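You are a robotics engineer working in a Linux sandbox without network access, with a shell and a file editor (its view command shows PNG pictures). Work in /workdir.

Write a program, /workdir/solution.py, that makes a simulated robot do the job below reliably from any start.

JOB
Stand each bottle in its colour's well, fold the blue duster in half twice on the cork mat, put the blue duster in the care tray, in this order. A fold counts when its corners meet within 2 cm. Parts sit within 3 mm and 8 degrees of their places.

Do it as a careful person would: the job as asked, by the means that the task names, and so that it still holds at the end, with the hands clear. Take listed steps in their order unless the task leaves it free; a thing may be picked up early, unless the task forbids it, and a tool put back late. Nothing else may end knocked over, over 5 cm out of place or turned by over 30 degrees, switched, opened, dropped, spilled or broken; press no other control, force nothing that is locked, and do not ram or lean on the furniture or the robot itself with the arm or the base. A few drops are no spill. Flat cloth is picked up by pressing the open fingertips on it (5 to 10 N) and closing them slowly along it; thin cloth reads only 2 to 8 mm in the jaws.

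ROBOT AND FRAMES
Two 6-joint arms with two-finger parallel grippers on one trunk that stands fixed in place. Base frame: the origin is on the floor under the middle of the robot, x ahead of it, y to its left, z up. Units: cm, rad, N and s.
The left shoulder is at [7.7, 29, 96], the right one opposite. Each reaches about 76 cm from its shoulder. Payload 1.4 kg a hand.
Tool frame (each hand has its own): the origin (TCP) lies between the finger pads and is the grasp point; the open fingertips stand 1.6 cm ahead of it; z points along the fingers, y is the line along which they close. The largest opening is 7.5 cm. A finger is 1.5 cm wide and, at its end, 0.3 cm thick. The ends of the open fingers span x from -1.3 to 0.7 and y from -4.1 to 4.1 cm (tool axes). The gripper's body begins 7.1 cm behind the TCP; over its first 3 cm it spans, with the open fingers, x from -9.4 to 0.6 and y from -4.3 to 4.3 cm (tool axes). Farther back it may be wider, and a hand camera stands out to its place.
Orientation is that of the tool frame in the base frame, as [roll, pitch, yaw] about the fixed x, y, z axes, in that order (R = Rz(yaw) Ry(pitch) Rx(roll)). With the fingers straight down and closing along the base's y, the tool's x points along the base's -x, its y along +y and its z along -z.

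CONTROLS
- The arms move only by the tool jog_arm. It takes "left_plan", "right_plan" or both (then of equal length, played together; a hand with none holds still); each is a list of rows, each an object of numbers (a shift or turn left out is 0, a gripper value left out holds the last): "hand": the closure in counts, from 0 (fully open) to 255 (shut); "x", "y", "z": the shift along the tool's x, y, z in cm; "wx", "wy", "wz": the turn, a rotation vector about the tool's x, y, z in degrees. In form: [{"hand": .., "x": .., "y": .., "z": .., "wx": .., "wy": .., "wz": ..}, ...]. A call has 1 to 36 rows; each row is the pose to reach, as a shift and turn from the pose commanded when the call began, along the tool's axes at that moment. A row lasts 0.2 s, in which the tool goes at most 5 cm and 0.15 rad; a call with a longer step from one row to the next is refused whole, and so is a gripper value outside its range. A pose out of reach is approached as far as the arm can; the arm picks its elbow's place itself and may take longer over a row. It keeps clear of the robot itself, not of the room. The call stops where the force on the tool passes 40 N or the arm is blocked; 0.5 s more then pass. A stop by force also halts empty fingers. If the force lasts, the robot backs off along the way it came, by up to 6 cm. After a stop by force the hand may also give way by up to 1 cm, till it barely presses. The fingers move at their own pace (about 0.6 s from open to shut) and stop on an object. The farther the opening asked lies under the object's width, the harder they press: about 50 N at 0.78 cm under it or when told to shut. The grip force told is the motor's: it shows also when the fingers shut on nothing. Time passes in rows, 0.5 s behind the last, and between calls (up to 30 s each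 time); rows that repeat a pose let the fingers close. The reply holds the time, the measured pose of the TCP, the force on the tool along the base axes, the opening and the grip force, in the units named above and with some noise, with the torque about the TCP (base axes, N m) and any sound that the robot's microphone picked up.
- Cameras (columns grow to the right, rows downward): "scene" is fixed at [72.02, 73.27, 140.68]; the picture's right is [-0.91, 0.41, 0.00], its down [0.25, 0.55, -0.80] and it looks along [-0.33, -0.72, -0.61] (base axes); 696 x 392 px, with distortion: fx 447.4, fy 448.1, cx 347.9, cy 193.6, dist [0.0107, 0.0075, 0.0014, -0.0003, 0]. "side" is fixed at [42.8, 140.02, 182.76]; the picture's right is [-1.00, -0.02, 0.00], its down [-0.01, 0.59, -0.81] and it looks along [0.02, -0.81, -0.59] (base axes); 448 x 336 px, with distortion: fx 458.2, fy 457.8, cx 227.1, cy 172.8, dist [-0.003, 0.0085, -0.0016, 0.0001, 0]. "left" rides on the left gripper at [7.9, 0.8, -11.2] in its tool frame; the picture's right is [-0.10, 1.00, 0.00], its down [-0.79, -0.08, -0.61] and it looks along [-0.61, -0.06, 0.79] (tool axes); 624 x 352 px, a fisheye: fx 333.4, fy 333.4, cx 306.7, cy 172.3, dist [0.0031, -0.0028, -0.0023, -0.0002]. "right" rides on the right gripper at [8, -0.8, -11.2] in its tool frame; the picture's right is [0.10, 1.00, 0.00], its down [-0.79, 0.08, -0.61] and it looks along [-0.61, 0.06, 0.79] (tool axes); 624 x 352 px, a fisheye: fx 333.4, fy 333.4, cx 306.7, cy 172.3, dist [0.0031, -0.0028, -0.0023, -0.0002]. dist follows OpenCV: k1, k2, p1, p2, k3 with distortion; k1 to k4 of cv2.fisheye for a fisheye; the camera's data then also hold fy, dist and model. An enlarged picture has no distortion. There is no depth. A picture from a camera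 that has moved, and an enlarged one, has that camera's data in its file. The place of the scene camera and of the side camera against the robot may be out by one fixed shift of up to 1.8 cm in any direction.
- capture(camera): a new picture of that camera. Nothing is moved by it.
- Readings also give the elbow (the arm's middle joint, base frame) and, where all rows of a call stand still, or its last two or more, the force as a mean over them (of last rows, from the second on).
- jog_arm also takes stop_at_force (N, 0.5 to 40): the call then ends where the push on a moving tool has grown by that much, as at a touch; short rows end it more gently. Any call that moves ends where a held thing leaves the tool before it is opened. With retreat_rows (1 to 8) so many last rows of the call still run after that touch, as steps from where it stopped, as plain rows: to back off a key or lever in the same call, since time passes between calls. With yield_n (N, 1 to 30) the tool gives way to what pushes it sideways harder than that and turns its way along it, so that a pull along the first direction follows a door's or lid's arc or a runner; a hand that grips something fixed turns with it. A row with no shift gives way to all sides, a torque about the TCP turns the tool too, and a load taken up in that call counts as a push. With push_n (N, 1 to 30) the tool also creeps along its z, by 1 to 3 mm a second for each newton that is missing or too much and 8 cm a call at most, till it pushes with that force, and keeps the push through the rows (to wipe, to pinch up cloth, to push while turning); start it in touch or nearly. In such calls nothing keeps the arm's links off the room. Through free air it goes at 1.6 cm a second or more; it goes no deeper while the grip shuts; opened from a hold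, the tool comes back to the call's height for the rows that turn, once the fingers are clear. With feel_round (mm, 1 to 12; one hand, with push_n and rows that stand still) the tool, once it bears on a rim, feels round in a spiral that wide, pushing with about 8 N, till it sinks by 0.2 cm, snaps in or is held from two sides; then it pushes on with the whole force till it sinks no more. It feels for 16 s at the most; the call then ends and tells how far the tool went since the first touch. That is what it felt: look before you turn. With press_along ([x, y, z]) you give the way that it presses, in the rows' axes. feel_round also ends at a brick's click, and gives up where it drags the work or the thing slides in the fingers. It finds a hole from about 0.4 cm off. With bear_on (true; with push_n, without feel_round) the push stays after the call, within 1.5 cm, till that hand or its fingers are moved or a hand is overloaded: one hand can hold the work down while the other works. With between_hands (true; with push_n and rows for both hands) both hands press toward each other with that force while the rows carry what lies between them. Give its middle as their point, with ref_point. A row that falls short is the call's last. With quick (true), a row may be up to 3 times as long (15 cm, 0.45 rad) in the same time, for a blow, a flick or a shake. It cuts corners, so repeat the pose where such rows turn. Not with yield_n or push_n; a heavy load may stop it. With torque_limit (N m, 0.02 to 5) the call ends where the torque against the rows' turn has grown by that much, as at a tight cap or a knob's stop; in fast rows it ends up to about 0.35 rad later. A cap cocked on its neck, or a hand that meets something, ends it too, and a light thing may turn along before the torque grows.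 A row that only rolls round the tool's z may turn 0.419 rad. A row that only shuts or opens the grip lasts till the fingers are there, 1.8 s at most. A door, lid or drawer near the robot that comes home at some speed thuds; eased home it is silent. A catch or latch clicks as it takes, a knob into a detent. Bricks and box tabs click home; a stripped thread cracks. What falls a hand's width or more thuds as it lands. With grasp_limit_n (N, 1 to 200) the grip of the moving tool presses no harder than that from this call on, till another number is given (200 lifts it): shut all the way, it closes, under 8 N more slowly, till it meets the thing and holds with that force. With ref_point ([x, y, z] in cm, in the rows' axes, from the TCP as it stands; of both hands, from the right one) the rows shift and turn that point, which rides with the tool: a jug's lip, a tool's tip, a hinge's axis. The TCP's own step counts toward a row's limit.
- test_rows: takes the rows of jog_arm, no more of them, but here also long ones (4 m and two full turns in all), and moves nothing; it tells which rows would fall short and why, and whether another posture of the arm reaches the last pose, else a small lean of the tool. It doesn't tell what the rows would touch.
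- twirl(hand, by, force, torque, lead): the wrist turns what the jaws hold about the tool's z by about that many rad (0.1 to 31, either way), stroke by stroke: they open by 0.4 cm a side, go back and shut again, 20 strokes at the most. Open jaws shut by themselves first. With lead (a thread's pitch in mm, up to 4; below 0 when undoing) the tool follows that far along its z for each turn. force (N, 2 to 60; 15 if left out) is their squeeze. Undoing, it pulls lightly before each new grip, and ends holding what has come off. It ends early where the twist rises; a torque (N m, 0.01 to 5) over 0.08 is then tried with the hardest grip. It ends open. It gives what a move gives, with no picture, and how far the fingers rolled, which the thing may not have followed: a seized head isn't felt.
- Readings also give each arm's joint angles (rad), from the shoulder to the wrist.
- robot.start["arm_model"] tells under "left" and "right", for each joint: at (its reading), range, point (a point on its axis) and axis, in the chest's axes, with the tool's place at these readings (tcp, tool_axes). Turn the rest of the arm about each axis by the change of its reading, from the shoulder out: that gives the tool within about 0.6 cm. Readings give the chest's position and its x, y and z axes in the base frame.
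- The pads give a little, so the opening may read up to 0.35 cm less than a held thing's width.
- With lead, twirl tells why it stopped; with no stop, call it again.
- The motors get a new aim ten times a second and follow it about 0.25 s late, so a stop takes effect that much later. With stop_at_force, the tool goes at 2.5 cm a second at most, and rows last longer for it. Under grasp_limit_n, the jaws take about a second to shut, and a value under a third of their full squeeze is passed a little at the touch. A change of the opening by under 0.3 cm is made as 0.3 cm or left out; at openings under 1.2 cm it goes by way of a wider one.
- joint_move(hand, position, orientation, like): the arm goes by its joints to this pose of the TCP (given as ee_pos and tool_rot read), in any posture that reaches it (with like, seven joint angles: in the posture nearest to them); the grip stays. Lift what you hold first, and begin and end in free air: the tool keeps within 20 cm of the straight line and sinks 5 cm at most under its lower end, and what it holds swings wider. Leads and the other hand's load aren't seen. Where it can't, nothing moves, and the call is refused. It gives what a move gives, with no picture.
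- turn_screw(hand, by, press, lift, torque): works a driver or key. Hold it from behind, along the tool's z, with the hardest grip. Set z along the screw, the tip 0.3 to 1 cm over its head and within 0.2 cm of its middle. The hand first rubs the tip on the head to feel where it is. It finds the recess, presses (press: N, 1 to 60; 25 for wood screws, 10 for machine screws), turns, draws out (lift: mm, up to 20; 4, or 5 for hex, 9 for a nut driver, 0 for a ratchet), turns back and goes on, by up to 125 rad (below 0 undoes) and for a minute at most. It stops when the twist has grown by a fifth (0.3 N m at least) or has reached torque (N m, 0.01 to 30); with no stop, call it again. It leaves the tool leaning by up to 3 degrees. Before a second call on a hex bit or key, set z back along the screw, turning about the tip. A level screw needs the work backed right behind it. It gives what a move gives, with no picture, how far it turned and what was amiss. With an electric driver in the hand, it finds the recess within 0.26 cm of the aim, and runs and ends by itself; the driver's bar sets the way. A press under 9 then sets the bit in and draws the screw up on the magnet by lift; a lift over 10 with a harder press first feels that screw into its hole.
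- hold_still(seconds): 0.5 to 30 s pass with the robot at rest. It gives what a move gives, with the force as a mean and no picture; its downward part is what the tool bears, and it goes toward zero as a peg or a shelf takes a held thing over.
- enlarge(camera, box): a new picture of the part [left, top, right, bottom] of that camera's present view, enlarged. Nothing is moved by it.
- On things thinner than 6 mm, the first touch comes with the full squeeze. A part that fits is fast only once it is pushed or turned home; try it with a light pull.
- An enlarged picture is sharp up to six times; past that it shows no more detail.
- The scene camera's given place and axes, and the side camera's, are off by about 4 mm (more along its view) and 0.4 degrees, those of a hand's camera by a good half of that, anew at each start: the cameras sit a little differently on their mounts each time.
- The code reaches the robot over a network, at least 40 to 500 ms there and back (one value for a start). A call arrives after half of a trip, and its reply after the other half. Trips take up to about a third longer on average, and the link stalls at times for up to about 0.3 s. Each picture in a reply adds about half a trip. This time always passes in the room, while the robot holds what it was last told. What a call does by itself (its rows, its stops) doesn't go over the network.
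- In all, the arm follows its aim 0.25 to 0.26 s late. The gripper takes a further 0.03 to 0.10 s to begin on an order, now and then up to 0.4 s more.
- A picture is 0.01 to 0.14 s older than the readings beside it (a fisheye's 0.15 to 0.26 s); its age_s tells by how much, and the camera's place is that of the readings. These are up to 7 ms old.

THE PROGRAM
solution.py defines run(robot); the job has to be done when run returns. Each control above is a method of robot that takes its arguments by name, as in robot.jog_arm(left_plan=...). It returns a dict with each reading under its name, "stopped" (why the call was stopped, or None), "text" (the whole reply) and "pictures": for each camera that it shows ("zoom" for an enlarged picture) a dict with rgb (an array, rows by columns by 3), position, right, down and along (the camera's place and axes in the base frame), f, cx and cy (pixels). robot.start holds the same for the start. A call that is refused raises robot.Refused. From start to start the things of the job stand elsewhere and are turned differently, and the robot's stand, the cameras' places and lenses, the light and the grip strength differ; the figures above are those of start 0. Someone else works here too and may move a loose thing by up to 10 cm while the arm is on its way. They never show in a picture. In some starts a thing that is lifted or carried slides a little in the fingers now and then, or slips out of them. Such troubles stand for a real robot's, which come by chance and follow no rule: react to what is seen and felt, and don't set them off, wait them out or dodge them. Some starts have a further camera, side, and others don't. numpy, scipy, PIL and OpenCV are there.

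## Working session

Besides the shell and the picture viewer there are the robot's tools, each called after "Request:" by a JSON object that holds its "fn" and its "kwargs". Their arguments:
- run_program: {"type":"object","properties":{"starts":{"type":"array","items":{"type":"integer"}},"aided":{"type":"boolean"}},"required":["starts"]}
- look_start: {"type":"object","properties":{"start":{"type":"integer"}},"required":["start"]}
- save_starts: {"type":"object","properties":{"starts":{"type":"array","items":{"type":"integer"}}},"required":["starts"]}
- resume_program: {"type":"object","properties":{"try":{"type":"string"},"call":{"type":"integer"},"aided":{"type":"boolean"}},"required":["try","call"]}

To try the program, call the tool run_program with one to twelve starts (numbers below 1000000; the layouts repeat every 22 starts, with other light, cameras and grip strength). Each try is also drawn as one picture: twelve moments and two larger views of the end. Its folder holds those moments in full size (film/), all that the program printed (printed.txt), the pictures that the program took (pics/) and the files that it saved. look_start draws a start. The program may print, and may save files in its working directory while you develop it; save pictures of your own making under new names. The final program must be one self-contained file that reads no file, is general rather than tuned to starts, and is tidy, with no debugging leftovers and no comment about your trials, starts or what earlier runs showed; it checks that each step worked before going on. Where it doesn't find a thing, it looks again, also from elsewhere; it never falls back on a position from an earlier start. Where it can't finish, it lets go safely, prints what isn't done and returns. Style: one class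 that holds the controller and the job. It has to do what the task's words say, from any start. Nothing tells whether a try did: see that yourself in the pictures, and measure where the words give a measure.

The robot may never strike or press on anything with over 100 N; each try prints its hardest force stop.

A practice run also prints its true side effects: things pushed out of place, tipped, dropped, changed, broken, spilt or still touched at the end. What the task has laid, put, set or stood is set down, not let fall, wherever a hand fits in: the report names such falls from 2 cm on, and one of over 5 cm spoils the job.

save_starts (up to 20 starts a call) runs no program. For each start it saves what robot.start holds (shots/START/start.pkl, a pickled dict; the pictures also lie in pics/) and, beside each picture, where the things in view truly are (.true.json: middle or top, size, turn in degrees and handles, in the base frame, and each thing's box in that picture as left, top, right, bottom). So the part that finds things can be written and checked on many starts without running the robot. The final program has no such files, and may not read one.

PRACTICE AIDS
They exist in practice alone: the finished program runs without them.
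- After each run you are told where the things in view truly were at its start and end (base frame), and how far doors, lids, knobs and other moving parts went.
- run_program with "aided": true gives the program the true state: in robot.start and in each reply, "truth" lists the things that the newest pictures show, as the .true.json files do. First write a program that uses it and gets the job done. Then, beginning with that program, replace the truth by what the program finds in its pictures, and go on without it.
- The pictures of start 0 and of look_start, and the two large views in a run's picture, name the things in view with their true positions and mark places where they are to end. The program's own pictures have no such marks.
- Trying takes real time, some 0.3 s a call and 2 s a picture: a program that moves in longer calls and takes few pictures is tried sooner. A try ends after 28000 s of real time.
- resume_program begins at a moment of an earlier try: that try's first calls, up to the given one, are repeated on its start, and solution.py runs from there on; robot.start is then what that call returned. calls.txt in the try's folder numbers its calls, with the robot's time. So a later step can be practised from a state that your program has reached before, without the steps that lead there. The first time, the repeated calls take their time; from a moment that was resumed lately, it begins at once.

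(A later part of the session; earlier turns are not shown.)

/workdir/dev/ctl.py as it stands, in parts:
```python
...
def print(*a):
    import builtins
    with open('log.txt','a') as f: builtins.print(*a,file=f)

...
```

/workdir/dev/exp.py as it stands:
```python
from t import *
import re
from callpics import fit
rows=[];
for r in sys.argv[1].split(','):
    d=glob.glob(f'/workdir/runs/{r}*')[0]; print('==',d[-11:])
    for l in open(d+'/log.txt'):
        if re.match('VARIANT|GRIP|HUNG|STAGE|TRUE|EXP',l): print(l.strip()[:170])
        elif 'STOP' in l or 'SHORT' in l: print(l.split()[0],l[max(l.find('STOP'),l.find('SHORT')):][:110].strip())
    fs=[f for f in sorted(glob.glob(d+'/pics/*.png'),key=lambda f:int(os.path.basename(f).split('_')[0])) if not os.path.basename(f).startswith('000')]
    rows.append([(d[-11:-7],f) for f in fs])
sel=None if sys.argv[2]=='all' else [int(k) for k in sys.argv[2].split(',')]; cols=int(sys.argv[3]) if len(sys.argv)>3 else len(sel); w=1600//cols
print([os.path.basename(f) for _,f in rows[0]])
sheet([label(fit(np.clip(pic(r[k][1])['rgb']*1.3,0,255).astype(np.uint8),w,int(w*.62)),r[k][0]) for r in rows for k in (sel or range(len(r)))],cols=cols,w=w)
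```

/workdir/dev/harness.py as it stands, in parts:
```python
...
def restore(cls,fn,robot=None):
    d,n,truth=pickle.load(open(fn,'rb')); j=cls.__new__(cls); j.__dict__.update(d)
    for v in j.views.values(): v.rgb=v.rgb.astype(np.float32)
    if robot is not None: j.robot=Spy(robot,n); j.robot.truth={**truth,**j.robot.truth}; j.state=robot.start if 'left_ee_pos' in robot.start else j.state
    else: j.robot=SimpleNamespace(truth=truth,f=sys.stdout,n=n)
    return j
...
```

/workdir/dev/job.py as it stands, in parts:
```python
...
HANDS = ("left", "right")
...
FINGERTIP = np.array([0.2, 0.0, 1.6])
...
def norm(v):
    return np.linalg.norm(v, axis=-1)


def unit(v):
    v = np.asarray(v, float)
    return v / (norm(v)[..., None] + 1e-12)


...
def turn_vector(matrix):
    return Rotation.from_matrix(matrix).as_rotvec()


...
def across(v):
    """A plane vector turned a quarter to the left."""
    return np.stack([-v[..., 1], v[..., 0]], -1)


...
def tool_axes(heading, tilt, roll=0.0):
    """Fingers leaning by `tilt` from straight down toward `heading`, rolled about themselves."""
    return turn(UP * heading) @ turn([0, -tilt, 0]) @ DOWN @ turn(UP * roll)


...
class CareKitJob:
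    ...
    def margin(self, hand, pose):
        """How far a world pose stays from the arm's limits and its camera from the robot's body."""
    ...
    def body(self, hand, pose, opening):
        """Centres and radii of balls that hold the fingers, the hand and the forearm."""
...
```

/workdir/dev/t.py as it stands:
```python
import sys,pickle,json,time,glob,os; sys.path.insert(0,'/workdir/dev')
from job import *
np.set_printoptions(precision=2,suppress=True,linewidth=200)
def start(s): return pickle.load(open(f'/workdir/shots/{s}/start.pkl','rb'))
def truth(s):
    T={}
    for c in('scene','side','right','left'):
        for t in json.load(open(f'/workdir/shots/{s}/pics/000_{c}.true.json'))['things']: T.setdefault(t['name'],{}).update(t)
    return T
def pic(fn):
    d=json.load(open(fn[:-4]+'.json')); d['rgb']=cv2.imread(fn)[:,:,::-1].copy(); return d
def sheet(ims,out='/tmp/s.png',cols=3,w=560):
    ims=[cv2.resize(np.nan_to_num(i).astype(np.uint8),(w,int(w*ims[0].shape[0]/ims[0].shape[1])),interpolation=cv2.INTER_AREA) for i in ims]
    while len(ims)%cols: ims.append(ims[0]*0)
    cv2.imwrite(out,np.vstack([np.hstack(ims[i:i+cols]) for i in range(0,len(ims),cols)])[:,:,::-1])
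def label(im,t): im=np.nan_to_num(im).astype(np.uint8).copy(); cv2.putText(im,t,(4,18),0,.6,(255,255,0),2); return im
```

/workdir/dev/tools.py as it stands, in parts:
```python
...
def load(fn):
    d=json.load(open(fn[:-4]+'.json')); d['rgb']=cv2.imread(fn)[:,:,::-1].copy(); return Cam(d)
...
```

View /tmp/s.png

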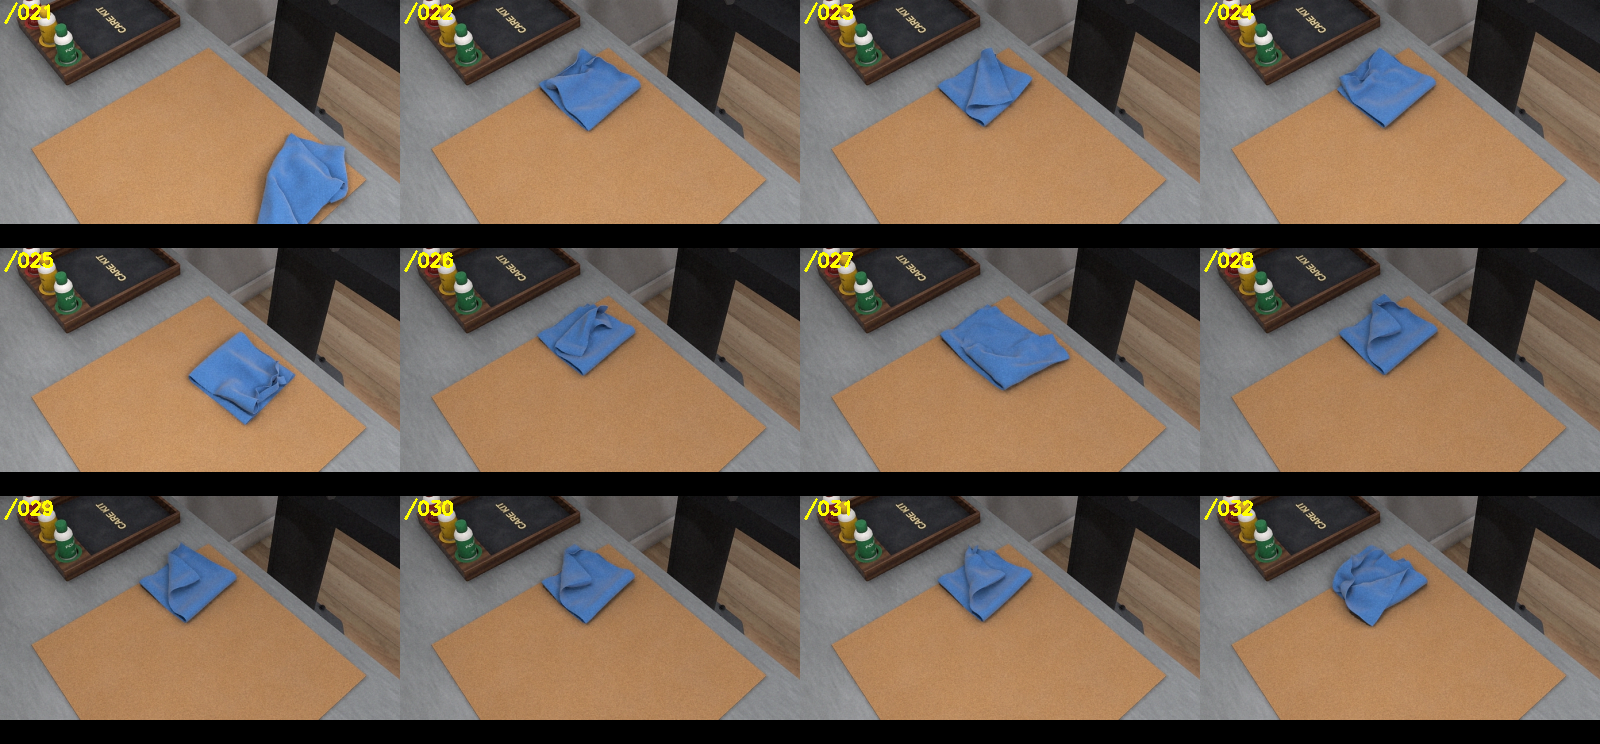

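```bash
cd /workdir/dev; cut -c1-200 ../runs/032_start4/log.txt; sed -n 6,30p ../runs/032_start4/solution.py; python exp.py 032 all 3 >/dev/null
```

```text
VARIANT {ck: 018_start4/ck153.pkl, n: 175, two: 1, a: (2.30, 2.30), z: 1.80, lean: 0.70, roll: 1.57, lroll: 0}
  #176 t324.1 jog_arm n=17  l [52.11, 29.99, 83.65] F[0.3, -0.6, 0.4] w4.97 | r [38.0, 27.97, 83.98] F[-0.7, -2.5, -0.1] w4.99
  #177 t325.8 jog_arm n=3  l [52.34, 30.0, 78.35] F[-0.8, -1.0, 0.4] w4.97 | r [38.18, 28.48, 78.94] F[-2.0, -2.7, 0.4] w4.99
  #178 t326.8 jog_arm n=1  l [52.25, 29.89, 76.85] F[2.4, 0.5, -1.0] w4.97 | r [38.2, 28.35, 77.58] F[-0.7, 0.5, 0.1] w4.99
tip off right [0.03 0.07 0.93]
  #179 t330.5 jog_arm n=14 {'push_n': 7, 'grasp_limit_n': 200} r [40.55, 29.31, 77.13] F[-1.8, -2.4, 4.8] w0.17
tip off left [-0.11  0.01  0.57]
  #180 t334.1 jog_arm n=14 {'push_n': 7, 'grasp_limit_n': 200} l [51.52, 28.97, 76.07] F[-0.2, 0.3, 8.3] w0.24
  #181 t335.2 jog_arm n=1  l [51.52, 28.97, 76.07] F[0.7, 0.9, 7.4] w0.24 | r [40.85, 29.27, 77.13] F[-1.5, -0.3, 5.8] w0.17
  #182 t336.7 jog_arm n=3  l [50.47, 28.7, 77.99] F[0.9, 0.8, -0.8] w0.24 | r [40.38, 27.57, 77.62] F[0.3, -2.1, -0.2] w0.17
lifted 0.17 0.24
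PINCH True right w0.17 left w0.24
  #183 enlarge scene
STAGE lifted 183 [-7.5  6.5  1.8] [-16.6   5.3   1. ]
TRUE corners ((-16.70, -19.10, 0.40), (-16.80, -17.90, 0.40), (-16.10, 6.00, 1.80), (-19.50, 7.10, 0.10)) open 0.46 top 78.20 sides [ 1.2 24.   4.  26.4] n 183
plan 0.50 3.01 (0.45, 0.30)
plan 0.92 2.69 (0.48, 0.53)
plan 1.33 2.47 (0.55, 0.88)
plan 1.75 1.35 (0.69, 1.28)
plan 2.16 1.66 (0.90, 1.08)
plan 2.58 3.03 (1.16, 0.88)
plan 2.99 3.18 (1.22, 0.78)
  #184 t340.3 jog_arm n=11  l [52.06, 13.28, 88.06] F[0.0, -0.5, -0.1] w0.24 | r [42.93, 11.75, 87.69] F[0.1, -0.1, -0.7] w0.17
  #185 enlarge scene
STAGE top 185 [-5.5 -9.  11.8] [-14.3 -10.2  11.4]
TRUE corners ((-17.00, -18.00, 0.40), (-16.80, -16.70, 0.40), (-13.00, -10.60, 11.90), (-2.80, -5.10, 0.10)) open 0.25 top 87.90 sides [ 1.3 13.6 16.5 19.2] n 185
  #186 t343.7 jog_arm n=10  l [53.21, 4.6, 78.69] F[-2.2, 0.9, 0.8] w0.24 | r [43.88, 2.85, 78.72] F[1.4, 0.7, 1.6] w0.17
  #187 t345.0 jog_arm n=1  l [53.02, 4.45, 78.18] F[-1.0, 0.0, 0.3] w0.24 | r [43.59, 2.83, 77.93] F[1.8, 0.4, -0.1] w0.17
  #188 capture right
  #189 enlarge scene
STAGE placed 189 [ -4.1 -17.9   1.8] [-13.6 -19.1   1.7]
TRUE corners ((-17.00, -18.00, 0.40), (-16.80, -16.60, 0.50), (-12.30, -20.30, 1.70), (-2.60, -6.70, 2.40)) open 0.22 top 78.10 sides [ 1.4  5.9 16.7 18.4] n 189
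  #190 t352.9 jog_arm n=1  l [53.15, 4.46, 78.24] F[-0.5, -0.4, 0.6] w2.54 | r [43.33, 2.81, 77.78] F[0.3, -0.4, 0.7] w2.47
  #191 t356.0 jog_arm n=11  l [56.98, -0.33, 83.94] F[0.4, -0.2, -0.5] w2.54 | r [39.31, -2.12, 83.14] F[0.4, 0.4, -1.9] w2.47
  #192 t359.3 jog_arm n=12  l [33.94, 23.87, 103.83] F[-0.5, -1.0, 0.3] w7.49 | r [28.8, -27.17, 97.13] F[1.0, 0.5, 0.8] w7.46
  #193 enlarge scene
  #194 enlarge side
  #195 capture left
MAP 195 area 230.48 hidden 0.08
TRUE corners ((-17.00, -18.00, 0.30), (-16.80, -16.60, 0.30), (-14.40, -25.90, -0.20), (-1.10, -7.90, 0.30)) open 0.28 top 78.20 sides [ 1.4  9.6 22.4 18.8] n 195
EXP 22.39
CHECKPOINT 195 
END ok 359.30 197.97
    v=pop(); j=restore(Dev,'/workdir/runs/'+v['ck'],robot); j.robot.n=v['n']; j.note('VARIANT',v); h='left'
    j.shift_seen=lambda *a:np.zeros(2); j.holds_duster=lambda h:True
    k=j.corners(False); order=np.argsort(-k[:,1]); L,R=k[order[:2],:2].mean(0),k[order[2:],:2].mean(0)
    n=unit(R-L); e=across(n); a,d=v['a']; N=at_height(n,0); E=at_height(e,0); be=bearing(e)
    def one():
        sp=make_spot(L+a*e+d*n-n*v['w']/2,n,v['w']); sp.slide=1; sp.heading=be
        j.pinch({h:sp},None)
        mid=at_height((L+R)/2+a*e,j.mat[2]); r=norm(R-L)/2-d; last=np.pi-np.arcsin(v['z']/r)
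        def pose(t,lean):
            p=mid-N*r*np.cos(t)+UP*r*np.sin(t); ax=tool_axes(be,lean); return p-ax@FINGERTIP,ax
        j.move({h:[pose(t,v['lean']) for t in np.linspace(0.5,1.8,5)]},speed=2); j.stage('top')
        j.move({h:[pose(t,v['lean']) for t in np.linspace(2.1,last-0.15,4)]+[pose(last,0.2)]},speed=2); j.look(h)
        j.set_fingers([h],3)
        p=j.tip(h); p[2]=j.mat[2]+1.2; j.lead({h:[p+N,p+6*N,p+7*N+6*UP]},{h:j.heading(h)},speed=1.2)
    def two():
        u=unit(e+n); u2=unit(n-e); W=14.3
        spots={'right':make_spot(L+a*e+d*n-u*2.5,u,5),'left':make_spot(L+(W-a)*e+d*n-u2*2.5,u2,5)}
        for sp in spots.values(): sp.slide=1
        spots['left'].heading=be-np.pi/4
        j.pinch(spots,None); j.stage('lifted')
        r=norm(R-L)/2-d; last=np.pi-np.arcsin(v['z']/r); first={h:j.pose(h)[1] for h in HANDS}
        end={'right':tool_axes(be+np.pi/4,v['lean'],v['roll']),'left':tool_axes(be-0.7,0.6,v['lroll'])}
        def pose(h,t):
            p=at_height((L+R)/2+(a if h=='right' else W-a)*e,j.mat[2])-N*r*np.cos(t)+UP*r*np.sin(t)
            ax=first[h]@turn(turn_vector(first[h].T@end[h])*np.clip((t-0.4)/(last-0.6),0,1)); return p-ax@FINGERTIP,ax
```

View /tmp/s.png

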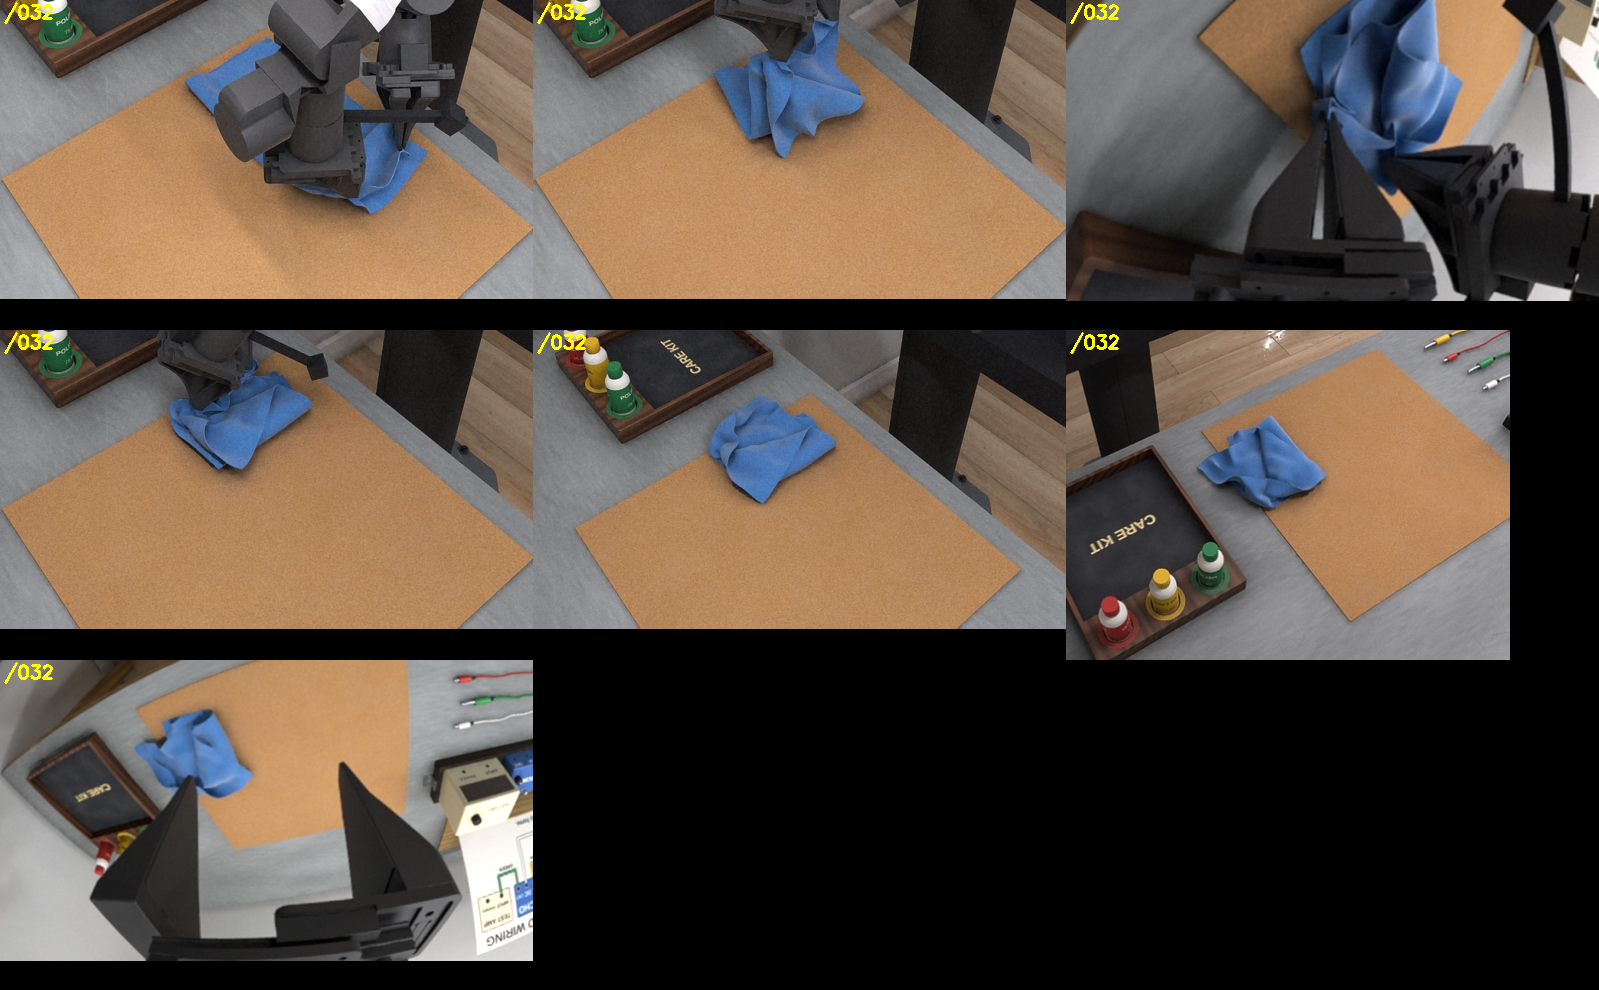

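```bash
cd /workdir/dev; cat > drift.py <<'EOF'
from t import *
rows=[]
for d in sorted(glob.glob('/workdir/runs/0*')):
    if not os.path.exists(d+'/calls.pkl') or int(d.split('/')[-1][:3])<int(sys.argv[1]): continue
    try: C=pickle.load(open(d+'/calls.pkl','rb'))
    except Exception as e: continue
    last=None
    for name,k,rep in C:
        if name=='jog_arm' and k.get('push_n',0)>=5 and last is not None and not rep.get('stopped'):
            h='left' if 'left_plan' in k else 'right'
            P=lambda r:(np.array(r[h+'_ee_pos']),Rotation.from_euler('xyz',r[h+'_tool_rot']).as_matrix())
            (p0,R0),(p1,R1)=P(last),P(rep); row=k[h+'_plan'][-1]
            want=R0@np.array([row['x'],row['y'],row['z']]); got=p1+R1@FINGERTIP-p0-R0@FINGERTIP
            base=np.array([6,30 if h=='left' else -30]); out=unit(p0[:2]-base); dd=(got-want)[:2]
            lean=R0[:2,2]; sp=turn_vector(R1@R0.T)
            rows.append((norm(p0[:2]-base),np.degrees(lean@out),np.degrees(lean@across(out)),want[:2]@out,want[:2]@across(out),dd@out,dd@across(out),got[2],np.degrees(sp[:2]@across(out)),np.degrees(sp[:2]@out),rep[h+'_gripper_width']))
        if 'left_ee_pos' in rep: last=rep
rows=np.array(sorted(set(rows),key=lambda r:r[1])); print(len(rows))
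print('r leanout leanside want_out want_side | drift_out drift_side dz pitch roll w')
for r in rows[::2]: print(np.round(r,1))
EOF
python drift.py 16
```

```text
197
r leanout leanside want_out want_side | drift_out drift_side dz pitch roll w
[33.9 -4.4 -4.9 -0.1  0.   0.4  0.1 -0.4 -0.4  0.9  0. ]
[46.9 -3.2 -4.9 -0.2  0.   1.2  0.3 -0.8 -2.6  1.1  0.3]
[28.4 -1.3  3.5 -0.2  0.   0.6 -0.5 -0.7 -1.1 -1.4  0.3]
[43.4 -0.8  5.6 -0.1  0.   0.1 -0.  -0.6 -0.3 -0.5  0.8]
[44.4  0.1  2.3  1.1 -0.9 -1.1  0.9 -0.2 -0.  -0.   3.6]
[35.   0.4 -0.5 -0.1  0.   0.2 -0.4 -0.2 -0.2 -0.7  0.4]
[33.4  0.8  2.   2.2 -1.3 -0.4  0.1 -0.9  0.5 -1.   0.3]
[35.7  1.  -0.1 -0.1  0.1  0.5  0.4 -0.5 -0.6  1.2  0. ]
[50.6  1.1 -6.5  1.4  0.3 -0.7 -0.  -0.7  1.2  0.6  0.1]
[36.7  1.2  1.9  0.6 -2.2 -0.1  0.8 -0.9  0.4  1.   0.6]
[35.3  1.3  2.1  1.8 -0.1 -0.7 -0.2 -1.   1.5 -0.8  0. ]
[39.   1.4  2.   0.4 -1.8 -0.1  1.  -0.7  0.3  0.9  0.2]
[34.1  1.5  1.9  0.6 -2.2 -0.2  0.7 -0.9  0.6  0.6  0.8]
[50.3  1.7 -6.2  1.2  0.7 -0.5 -0.4 -1.   0.7  0.3  0.1]
[52.   1.8 -6.6  1.4  0.3 -0.9 -0.1 -0.8  1.2  0.6  0.6]
[35.5  1.8  2.1 -0.1 -1.5  0.2  0.7 -0.9  0.1  0.5  0.2]
[51.5  2.1 -4.6  2.4  0.4  0.7  0.1 -0.7 -2.5  0.8  0.3]
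[45.1  2.2 -4.7  0.8  1.1 -0.1 -0.4 -0.6  0.2 -0.   0.2]
[41.5  2.3  7.2  0.1  0.   0.6 -0.1 -0.9 -0.8 -0.5  0.7]
[45.7  2.4 -5.7  1.2  1.5 -0.  -0.3 -0.7 -0.3  0.2  0.6]
[37.2  2.5 -7.1  0.  -0.  -0.2  0.1 -0.9  1.1  0.7  0.5]
[43.9  2.6 -5.2  1.4  0.5  0.1  0.  -0.7 -0.3  0.8  0.2]
[44.6  2.6  4.7  0.1 -0.   0.1 -0.1 -0.8 -0.4 -0.7  0.2]
[45.9  2.8 -5.2  1.4  0.4 -1.2 -0.2 -0.6  2.6  0.2  0.4]
[39.6  3.2 -5.3 -0.  -0.  -0.  -0.1 -0.7  0.1  0.4  0.2]
[45.4  3.4 -4.8  1.3  0.6 -0.2 -0.1 -0.5  0.2  0.8  0.4]
[52.   3.8  5.   0.1 -0.   1.1 -0.2 -0.2 -2.5 -1.   0.3]
[35.4  4.   4.6  0.   0.   0.4 -0.2 -0.5 -0.7 -1.   0.2]
[50.5  4.1 -2.   1.2  1.1 -0.4 -0.5 -0.7  0.8  0.7  0. ]
[35.1  4.2  1.2  0.5 -1.4 -0.1  0.7 -0.9  0.4  1.4  0.3]
[37.7  4.3  0.9  0.2 -1.4 -0.1  1.3 -0.7  0.4  2.   0.2]
[32.9  4.4 -2.8 -0.  -0.  -0.3 -0.6 -0.5  0.9 -1.7  0.4]
[29.9  4.5  4.3  0.   0.   0.4 -0.3 -0.6 -0.7 -0.9  0.3]
[50.4  4.5 -3.5  1.2  0.9  0.1 -0.1 -0.7 -0.   0.3  0.2]
[38.5  4.6  0.5  0.1 -1.4  0.2  0.8 -0.9 -0.1  0.4  0.2]
[45.6  4.7 -3.5  1.6  1.3 -0.2 -0.3 -0.7  0.2  0.4  0.5]
[52.   4.8 -6.5  1.3  0.6  0.1 -0.1 -0.5 -0.5  0.6  0. ]
[46.5  4.8  2.9  1.1 -1.  -0.3  0.3 -1.2  0.6 -0.4  0.2]
[51.2  4.8  4.3 -1.5  1.7  1.  -0.9 -1.1 -2.2 -1.8  0.7]
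[47.9  4.9  0.9  0.7 -1.3 -0.5  1.1 -0.9  1.1  1.6  0.4]
[41.4  5.1 -2.7 -0.4 -1.4  0.5  1.1 -0.8 -0.8  2.   0.5]
[41.1  5.1 -0.9  0.  -1.5 -0.1  1.  -1.2  0.3  1.6  0.1]
[43.4  5.4 -1.3  0.2 -2.   0.   0.9 -1.   0.2  1.1  0.5]
[40.7  5.5 -4.5 -0.8 -1.3  0.5  0.8 -0.9 -0.7  0.9  0.8]
[38.8  5.6 -2.3 -0.1 -1.5  0.2  0.8 -1.  -0.1  1.7  0.2]
[41.4  5.8  6.3  1.1 -0.9 -0.2  0.2 -1.2  0.7 -0.7  0.2]
[52.7  5.9 -7.4  0.   0.   0.5  0.2 -0.2 -1.2  0.7  0.2]
[50.4  6.2 -1.2  0.6  1.3 -0.4 -0.9 -1.   0.5 -0.5  0.1]
[37.4  6.4 -0.5  0.2 -2.  -0.   0.2 -1.1 -0.1 -0.3  0. ]
[50.5  6.4 -1.9  1.1  1.8  0.1 -0.4 -0.7 -0.7  0.1  0.3]
[38.9  6.7 -4.5  0.1 -0.   0.  -0.1 -0.7  0.6 -0.1  0.2]
[43.2  6.9 -0.6  0.   0.   0.1 -0.1 -0.8  0.2 -0.3  0.3]
[35.6  6.9  1.5 -0.  -1.4  0.3  0.7 -0.8 -0.5  0.9  0.2]
[39.7  6.9  3.   0.5 -1.9  0.   0.4 -1.  -0.3  0.4  0.6]
[36.2  7.1  3.4  0.6 -1.9 -0.1  0.7 -1.2  0.3  0.4  0.6]
[51.3  7.2 -1.4  0.1  0.   0.3  0.1 -0.5 -0.5  0.2  0.2]
[53.4  7.3 28.6 -0.1  0.1  1.7 -0.  -0.4 -3.9  0.1  0.2]
[42.5  7.5 -3.8  0.1 -0.  -0.  -0.1 -0.4 -0.2 -0.2  0.2]
[42.1  7.6 -3.8  0.1 -0.  -0.1 -0.3 -0.8  0.3 -0.4  0.3]
[ 54.6   7.7 -33.6   0.    0.    0.2  -0.1  -0.3  -0.4  -0.2   4. ]
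[51.7  7.8 -6.2  1.1  1.   0.2 -0.1 -0.8 -0.4  0.5  0.2]
[41.3  8.1 -0.2  0.1 -0.   0.3 -0.1 -0.7 -0.5  0.1  0.3]
[46.4  8.4 -3.6  0.1 -0.   0.1 -0.1 -0.3  0.3 -0.3  0.2]
[51.6  9.  -0.9  0.6  1.4  0.2 -0.4 -0.8 -0.   0.3  0.3]
[ 54.5   9.5 -27.5  -1.4  -0.6   1.5   0.2  -1.   -3.5  -0.3   0.2]
[ 55.5  10.5 -34.5   0.1  -0.    1.1  -0.3  -0.2  -2.6  -2.4   0.2]
[ 54.4  11.4 -13.    0.9   1.    0.5  -0.4  -0.9  -2.1   0.1   0.6]
[ 55.6  12.  -25.6   1.3   0.6  -0.1  -0.4  -1.9  -0.4  -0.3   0.3]
[ 53.8  12.3 -12.3  -1.   -1.    1.2   0.7  -1.   -2.6   0.8   0.3]
[ 55.8  13.3 -22.9  -1.2  -0.7   1.5   0.3  -0.6  -3.3  -0.4   0.3]
[ 56.3  13.8 -24.1  -1.3  -0.6   1.1   0.3  -0.8  -2.5  -0.8   0.7]
[ 54.5  14.9 -10.3   0.    0.    0.3  -0.6   0.   -1.   -1.8   0.7]
[ 57.   15.4 -27.4   1.3   0.7   0.9  -0.4  -0.8  -2.5  -0.6   0.2]
[53.5 16.1 -3.8  0.1 -0.   0.8  0.2 -0.2 -1.4  0.6  0.3]
[57.8 17.  28.8  0.1  0.   1.1  0.4 -0.8 -2.7  1.9  0.9]
[55.8 17.3  3.6  0.3 -1.4  0.8  0.8 -0.3 -2.   0.6  0.2]
[55.3 17.8  6.5 -0.8  2.2  1.3 -1.3 -0.7 -2.6 -1.6  0.2]
[ 57.8  18.7 -37.7  -1.3  -0.8   1.6   0.   -0.2  -4.6  -1.9   0.8]
[ 56.4  20.1 -11.6  -0.6  -1.4   1.6   0.8  -0.4  -3.7   0.5   0.2]
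[ 59.6  21.  -40.1   1.4   0.6   0.3  -0.8  -0.3  -2.1  -1.9   0.5]
[58.  22.8 16.5 -0.7  1.1  0.8 -1.  -0.9  0.   0.   3.6]
[ 61.4  24.5 -37.9   1.3   0.7   0.2  -0.9  -0.4  -2.5  -1.6   1.2]
[61.  25.6 23.8 -0.9  0.9  1.7 -0.3 -0.9 -4.1  0.4  0.5]
[ 59.3  26.4 -18.3  -0.8  -1.2   1.9   0.3  -0.6  -4.1  -0.7   0.2]
[ 60.1  26.7 -27.   -1.   -1.2   1.9   0.5  -1.4  -4.8  -0.3   0.2]
[ 61.8  27.4  33.4   1.3  -0.8   3.6   0.4   3.7 -10.7   1.4   0.2]
[ 61.6  27.6 -17.2   0.1   0.1   1.9  -0.2  -0.3  -4.3  -1.    0.2]
[ 62.2  27.9 -26.3   0.    0.    2.1  -0.2  -0.2  -5.1  -1.    0.3]
[ 61.   28.3 -29.6  -1.1  -1.1   2.    0.9  -0.8  -5.1   0.7   0.2]
[63.8 31.3 33.5 -1.1  0.9  1.5 -1.   0.4 -3.2 -1.   0. ]
[ 63.7  31.8 -33.6  -1.1  -1.    2.    0.7  -0.3  -5.1   0.5   0.6]
[64.2 32.4 32.5 -1.1  1.   1.5 -1.1  0.3 -2.7 -1.1  0. ]
[64.1 32.5 26.4 -0.9  1.   1.6 -1.2 -0.  -3.5 -1.2  0.2]
[ 62.8  33.  -20.2  -0.8  -1.3   2.3   0.7  -0.7  -5.7  -0.2   0.6]
[ 64.8  36.2 -17.5  -0.7  -1.2   2.4   0.6  -0.4  -5.6   0.2   0.2]
[65.4 36.6 20.8  0.1  0.   0.7 -0.2 -0.2 -1.5 -0.2  0.3]
[63.6 37.3  0.5  0.   1.4  2.  -1.2 -0.5 -4.8 -1.1  0.6]
[65.6 38.  23.6  0.8 -1.2  1.9  0.5 -0.2 -5.4  0.1  0.2]
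[66.6 41.  -4.7 -0.3 -2.5  2.4  0.9 -0.3 -5.6  0.6  0.2]
```

```bash
cd /workdir/dev; cat > /tmp/b.py <<'EOF'
import sys; sys.path.insert(0,'/workdir/dev')
from harness import *
j=restore(Dev,'/workdir/runs/018_start4/ck153.pkl')
def gap(poses):
    (a,ra),(b,rb)=[j.body(h,poses[h],2) for h in HANDS]; return (norm(a[:,None]-b)-ra[:,None]-rb).min()
def P(p,way,lean,facing):
    ax=tool_axes(np.radians(way),np.radians(lean),np.radians(way-facing)); return np.array(p,float)-ax@FINGERTIP,ax
for mx,my in ((58,22.5),(53,17.5),(48,12.5),(58,7.5),(48,22.5)):
  x0=max(mx-20,30); y0=my-20; print('mat',mx,my)
  for rl in (25,35,45):
   for lw,ll,lf in ((0,10,0),(0,25,0),(-20,20,-20),(-30,35,-10)):
    out=[]
    for t in np.linspace(0,1,6):
        y=y0+14.6+12.3*np.cos(t*np.pi); z=j.mat[2]+1+10*np.sin(t*np.pi); f=45-90*t
        A=P((x0+13.3,y,z),lw,ll,lf); B=P((x0+2.3,y,z),f,rl,f)
        out.append('%5.1f%s%s'%(gap({'left':A,'right':B}),' ' if j.margin('left',A)>0.05 else 'L',' ' if j.margin('right',B)>0.05 else 'R'))
    print(rl,'%-16s'%str((lw,ll,lf)),*out)
EOF
python /tmp/b.py
```

```text
mat 58 22.5
25 (0, 10, 0)        -3.4 R  -2.7 R  -2.1 R  -2.1 R  -2.8    -4.0  
25 (0, 25, 0)        -2.7 R  -2.6 R  -2.3 R  -3.0 R  -4.2    -5.2  
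25 (-20, 20, -20)    -2.7 R  -2.1 R  -2.3 R  -2.4 R  -3.3    -3.8  
25 (-30, 35, -10)    -2.8 R  -2.7 R  -2.2 R  -1.5 R  -1.3    -2.6  
35 (0, 10, 0)        -2.8 R  -2.6 R  -2.4 R  -2.4    -2.6    -3.4  
35 (0, 25, 0)        -2.6 R  -2.4 R  -2.0 R  -2.0    -2.5    -3.4  
35 (-20, 20, -20)    -1.8 R  -2.0 R  -1.8 R  -1.3    -2.4    -3.7  
35 (-30, 35, -10)    -0.3 R  -0.5 R  -1.1 R  -1.6    -1.6    -4.2  
45 (0, 10, 0)        -1.5 R  -1.3 R  -1.1 R  -1.1    -2.3    -3.5  
45 (0, 25, 0)        -2.7 R  -2.3 R  -1.8 R  -1.8    -2.3    -2.7  
45 (-20, 20, -20)    -0.3 R  -1.0 R  -1.6 R  -2.0    -2.0    -2.0  
45 (-30, 35, -10)     0.8 R   0.3 R  -0.8 R  -1.9    -2.7    -3.5  
mat 53 17.5
25 (0, 10, 0)        -3.4 R  -2.7 R  -2.1    -2.1    -2.7    -3.4  
25 (0, 25, 0)        -2.7 R  -2.6 R  -2.2    -2.2    -2.9    -4.1  
25 (-20, 20, -20)    -2.7 R  -2.1 R  -2.3    -2.4    -3.3    -3.6  
25 (-30, 35, -10)    -2.6 R  -2.4 R  -1.7    -0.9    -1.3    -2.1  
35 (0, 10, 0)        -2.8    -2.6    -2.4    -2.4    -2.6    -2.8  
35 (0, 25, 0)        -2.6    -2.4    -2.0    -2.0    -2.4    -2.6  
35 (-20, 20, -20)    -1.8    -2.0    -1.8    -1.3    -2.4    -3.7  
35 (-30, 35, -10)    -0.3    -0.5    -1.1    -1.6    -1.6    -2.9  
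45 (0, 10, 0)        -1.5    -1.3    -1.1    -1.1    -1.3    -1.5  
45 (0, 25, 0)        -2.7    -2.3    -1.8    -1.8    -2.3    -2.7  
45 (-20, 20, -20)    -0.3    -1.0    -1.6    -2.0    -2.0    -2.0  
45 (-30, 35, -10)     0.8     0.3    -0.8    -1.9    -2.7    -2.6  
mat 48 12.5
25 (0, 10, 0)        -3.4    -2.7    -2.1    -2.1    -2.7    -3.4  
25 (0, 25, 0)        -2.7    -2.6    -2.2    -2.2    -2.6    -3.3  
25 (-20, 20, -20)    -2.7    -2.1    -2.3    -2.4    -3.3    -3.6  
25 (-30, 35, -10)    -2.2    -1.9    -1.2    -0.9    -1.3    -1.8  
35 (0, 10, 0)        -2.8    -2.6    -2.4    -2.4    -2.6    -2.8  
35 (0, 25, 0)        -2.6    -2.4    -2.0    -2.0    -2.4    -2.6  
35 (-20, 20, -20)    -1.8    -2.0    -1.8    -1.3    -2.4    -3.7  
35 (-30, 35, -10)    -0.3    -0.5    -1.1    -1.6    -1.6    -2.1  
45 (0, 10, 0)        -1.5    -1.3    -1.1 R  -1.1 R  -1.3    -1.5  
45 (0, 25, 0)        -2.7    -2.3    -1.8 R  -1.8 R  -2.3    -2.7  
45 (-20, 20, -20)    -0.3    -1.0    -1.6 R  -2.0 R  -2.0    -2.0  
45 (-30, 35, -10)     0.8     0.3    -0.8 R  -1.9 R  -2.7    -2.3  
mat 58 7.5
25 (0, 10, 0)        -3.4    -2.7    -2.1L   -2.1L   -2.7L   -3.4L 
25 (0, 25, 0)        -2.7    -2.6    -2.2    -2.2    -2.6L   -2.9L 
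25 (-20, 20, -20)    -2.7    -2.1    -2.3    -2.4    -3.3L   -3.6L 
25 (-30, 35, -10)    -1.9    -1.8    -1.2    -0.9    -1.3    -1.8  
35 (0, 10, 0)        -2.8    -2.6    -2.4L   -2.4L   -2.6L   -2.8L 
35 (0, 25, 0)        -2.6    -2.4    -2.0    -2.0    -2.4L   -3.3L 
35 (-20, 20, -20)    -1.8    -2.0    -1.8    -1.3    -2.4L   -3.7L 
35 (-30, 35, -10)    -0.3    -0.5    -1.1    -1.6    -1.6    -2.1  
45 (0, 10, 0)        -1.5    -1.3    -1.1L   -1.1L   -1.3L   -1.5L 
45 (0, 25, 0)        -2.7    -2.3    -1.8    -1.8    -2.3L   -3.4L 
45 (-20, 20, -20)    -0.3    -1.0    -1.6    -2.0    -2.0L   -2.3L 
45 (-30, 35, -10)     0.8     0.3    -0.8    -1.9    -2.7    -2.3  
mat 48 22.5
25 (0, 10, 0)        -3.4 R  -2.7 R  -2.1 R  -2.1    -2.7    -3.4  
25 (0, 25, 0)        -2.7 R  -2.6 R  -2.2 R  -3.0    -3.3    -4.0  
25 (-20, 20, -20)    -2.7 R  -2.1 R  -2.3 R  -2.4    -3.3    -3.6  
25 (-30, 35, -10)    -2.9 R  -2.7 R  -2.1 R  -1.2    -1.3    -2.7  
35 (0, 10, 0)        -2.8 R  -2.6 R  -2.4 R  -2.4    -2.6    -2.8  
35 (0, 25, 0)        -2.6 R  -2.4 R  -2.0 R  -2.0    -2.4    -2.6  
35 (-20, 20, -20)    -1.8 R  -2.0 R  -1.8 R  -1.3    -2.4    -3.7  
35 (-30, 35, -10)    -0.3 R  -0.5 R  -1.1 R  -1.6    -1.6    -3.5  
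45 (0, 10, 0)        -1.5    -1.3    -1.1 R  -1.1 R  -1.3    -1.5 R
45 (0, 25, 0)        -2.7    -2.3    -1.8 R  -1.8 R  -2.3    -2.7 R
45 (-20, 20, -20)    -0.3    -1.0    -1.6 R  -2.0 R  -2.0    -2.0 R
45 (-30, 35, -10)     0.8     0.3    -0.8 R  -1.9 R  -2.7    -2.3 R
```

```bash
cd /workdir/dev; sed -i 's/for mx,my in .*/for mx,my in ((58,22.5),(48,12.5),(58,7.5)):/; s/for lw,ll,lf in .*/for lw,ll,lf in ((-45,10,-45),(-45,25,-45),(-60,20,-60),(0,20,-60),(0,30,-45),(-90,10,-90),(0,20,-90),(-30,30,-90)):/; s/for rl in .*/for rl in (20,40):/' /tmp/b.py; python /tmp/b.py
```

```text
mat 58 22.5
20 (-45, 10, -45)    -0.2 R  -0.5 R  -1.5 R  -2.6 R  -3.7    -4.2  
20 (-45, 25, -45)    -1.5 R  -1.8 R  -1.8 R  -1.3 R  -2.4    -3.1  
20 (-60, 20, -60)    -0.5 R  -0.7 R  -1.1 R  -0.5 R  -2.2    -2.9  
20 (0, 20, -60)      -1.8 R  -1.6 R  -2.2 R  -5.5 R  -6.8    -6.8  
20 (0, 30, -45)      -3.1 R  -3.3 R  -4.1 R  -6.1 R  -7.4    -7.5  
20 (-90, 10, -90)    -0.1 R  -0.3 R  -1.5 R  -3.1 R  -4.3    -4.7  
20 (0, 20, -90)      -1.8 R  -2.2 R  -2.9 R  -7.3 R  -8.5    -7.4  
20 (-30, 30, -90)    -4.4 R  -4.9 R  -4.7 R  -4.6 R  -5.3    -6.0  
40 (-45, 10, -45)     3.7 R   1.9 R   0.5 R  -1.3    -3.1    -4.1  
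40 (-45, 25, -45)     1.9 R   2.2 R   1.5 R   0.8    -0.8    -1.8  
40 (-60, 20, -60)     2.5 R   2.9 R   1.6 R   0.8    -1.0    -2.2  
40 (0, 20, -60)       0.9 R   0.1 R  -0.8 R  -3.0    -4.3    -3.1  
40 (0, 30, -45)      -2.5 R  -1.7 R  -1.9 R  -2.8    -4.0    -3.1  
40 (-90, 10, -90)     2.8 R   1.9 R   0.3 R  -1.6    -3.5    -4.1  
40 (0, 20, -90)      -1.3 R  -0.9 R  -1.6 R  -3.8    -4.8    -4.0  
40 (-30, 30, -90)    -2.5 R  -2.6 R  -2.7 R  -2.9    -5.1    -5.5  
mat 48 12.5
20 (-45, 10, -45)    -0.2    -0.5    -0.7    -0.3    -0.2    -0.9  
20 (-45, 25, -45)    -1.8    -1.9    -1.5    -0.9    -1.1    -1.0  
20 (-60, 20, -60)    -0.5    -0.6    -0.2    -0.1    -0.6    -0.8  
20 (0, 20, -60)      -3.6    -4.6    -4.8    -4.7    -4.9    -5.6  
20 (0, 30, -45)      -4.4    -5.1    -5.2    -5.3    -5.8    -6.8  
20 (-90, 10, -90)    -0.1    -0.6    -1.2    -0.9    -0.9    -1.5  
20 (0, 20, -90)      -5.0    -6.1    -6.5    -6.5    -6.8    -7.5  
20 (-30, 30, -90)    -4.8    -4.9    -4.7    -4.6    -4.6    -5.4  
40 (-45, 10, -45)     3.7     3.4     2.7     2.0     1.4    -0.7  
40 (-45, 25, -45)     1.9     2.5     3.1     3.1     2.1    -0.5  
40 (-60, 20, -60)     2.5     3.1     3.7     3.6     2.4     0.2  
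40 (0, 20, -60)       0.9     1.2     0.7     0.2    -2.0    -3.4  
40 (0, 30, -45)      -1.8    -1.1    -0.9    -1.2    -2.2    -3.3  
40 (-90, 10, -90)     2.8     3.4     3.4     2.7     1.2    -1.1  
40 (0, 20, -90)      -0.9    -0.1    -0.7    -1.0    -3.3    -4.1  
40 (-30, 30, -90)    -2.3    -2.0    -2.0    -2.1    -2.9    -5.2  
mat 58 7.5
20 (-45, 10, -45)    -0.3    -1.4    -2.7L   -1.9L   -0.6L   -0.7L 
20 (-45, 25, -45)    -1.8    -1.8    -1.5    -0.9    -1.1L   -1.0L 
20 (-60, 20, -60)    -0.5    -0.6    -0.6    -0.4L   -0.6L   -0.5L 
20 (0, 20, -60)      -4.3    -4.9    -4.9    -4.4L   -4.3L   -4.8L 
20 (0, 30, -45)      -4.6    -5.1    -5.1    -4.9    -4.8L   -5.1L 
20 (-90, 10, -90)    -0.7    -1.8    -3.1L   -2.4L   -1.3L   -1.4L 
20 (0, 20, -90)      -5.8    -6.5    -6.5    -5.5    -5.1L   -5.4L 
20 (-30, 30, -90)    -4.8    -4.9    -4.7    -4.6    -4.5    -5.1  
40 (-45, 10, -45)     3.7     2.4     0.2L    0.4L    0.5L   -1.3L 
40 (-45, 25, -45)     1.9     2.5     2.7     2.2     1.2L   -1.1L 
40 (-60, 20, -60)     2.5     3.1     3.1     1.8L    1.2L   -0.8L 
40 (0, 20, -60)       0.9     0.0    -0.8    -3.1L   -3.5L   -5.1L 
40 (0, 30, -45)      -1.7    -1.0    -1.8    -2.7    -4.3L   -5.6L 
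40 (-90, 10, -90)     2.8     2.1    -0.3L   -0.1L   -0.2L   -1.9L 
40 (0, 20, -90)      -0.9    -1.2    -2.2    -3.3    -5.0L   -6.0L 
40 (-30, 30, -90)    -2.3    -1.9    -2.0    -2.2    -2.6    -6.1  
```

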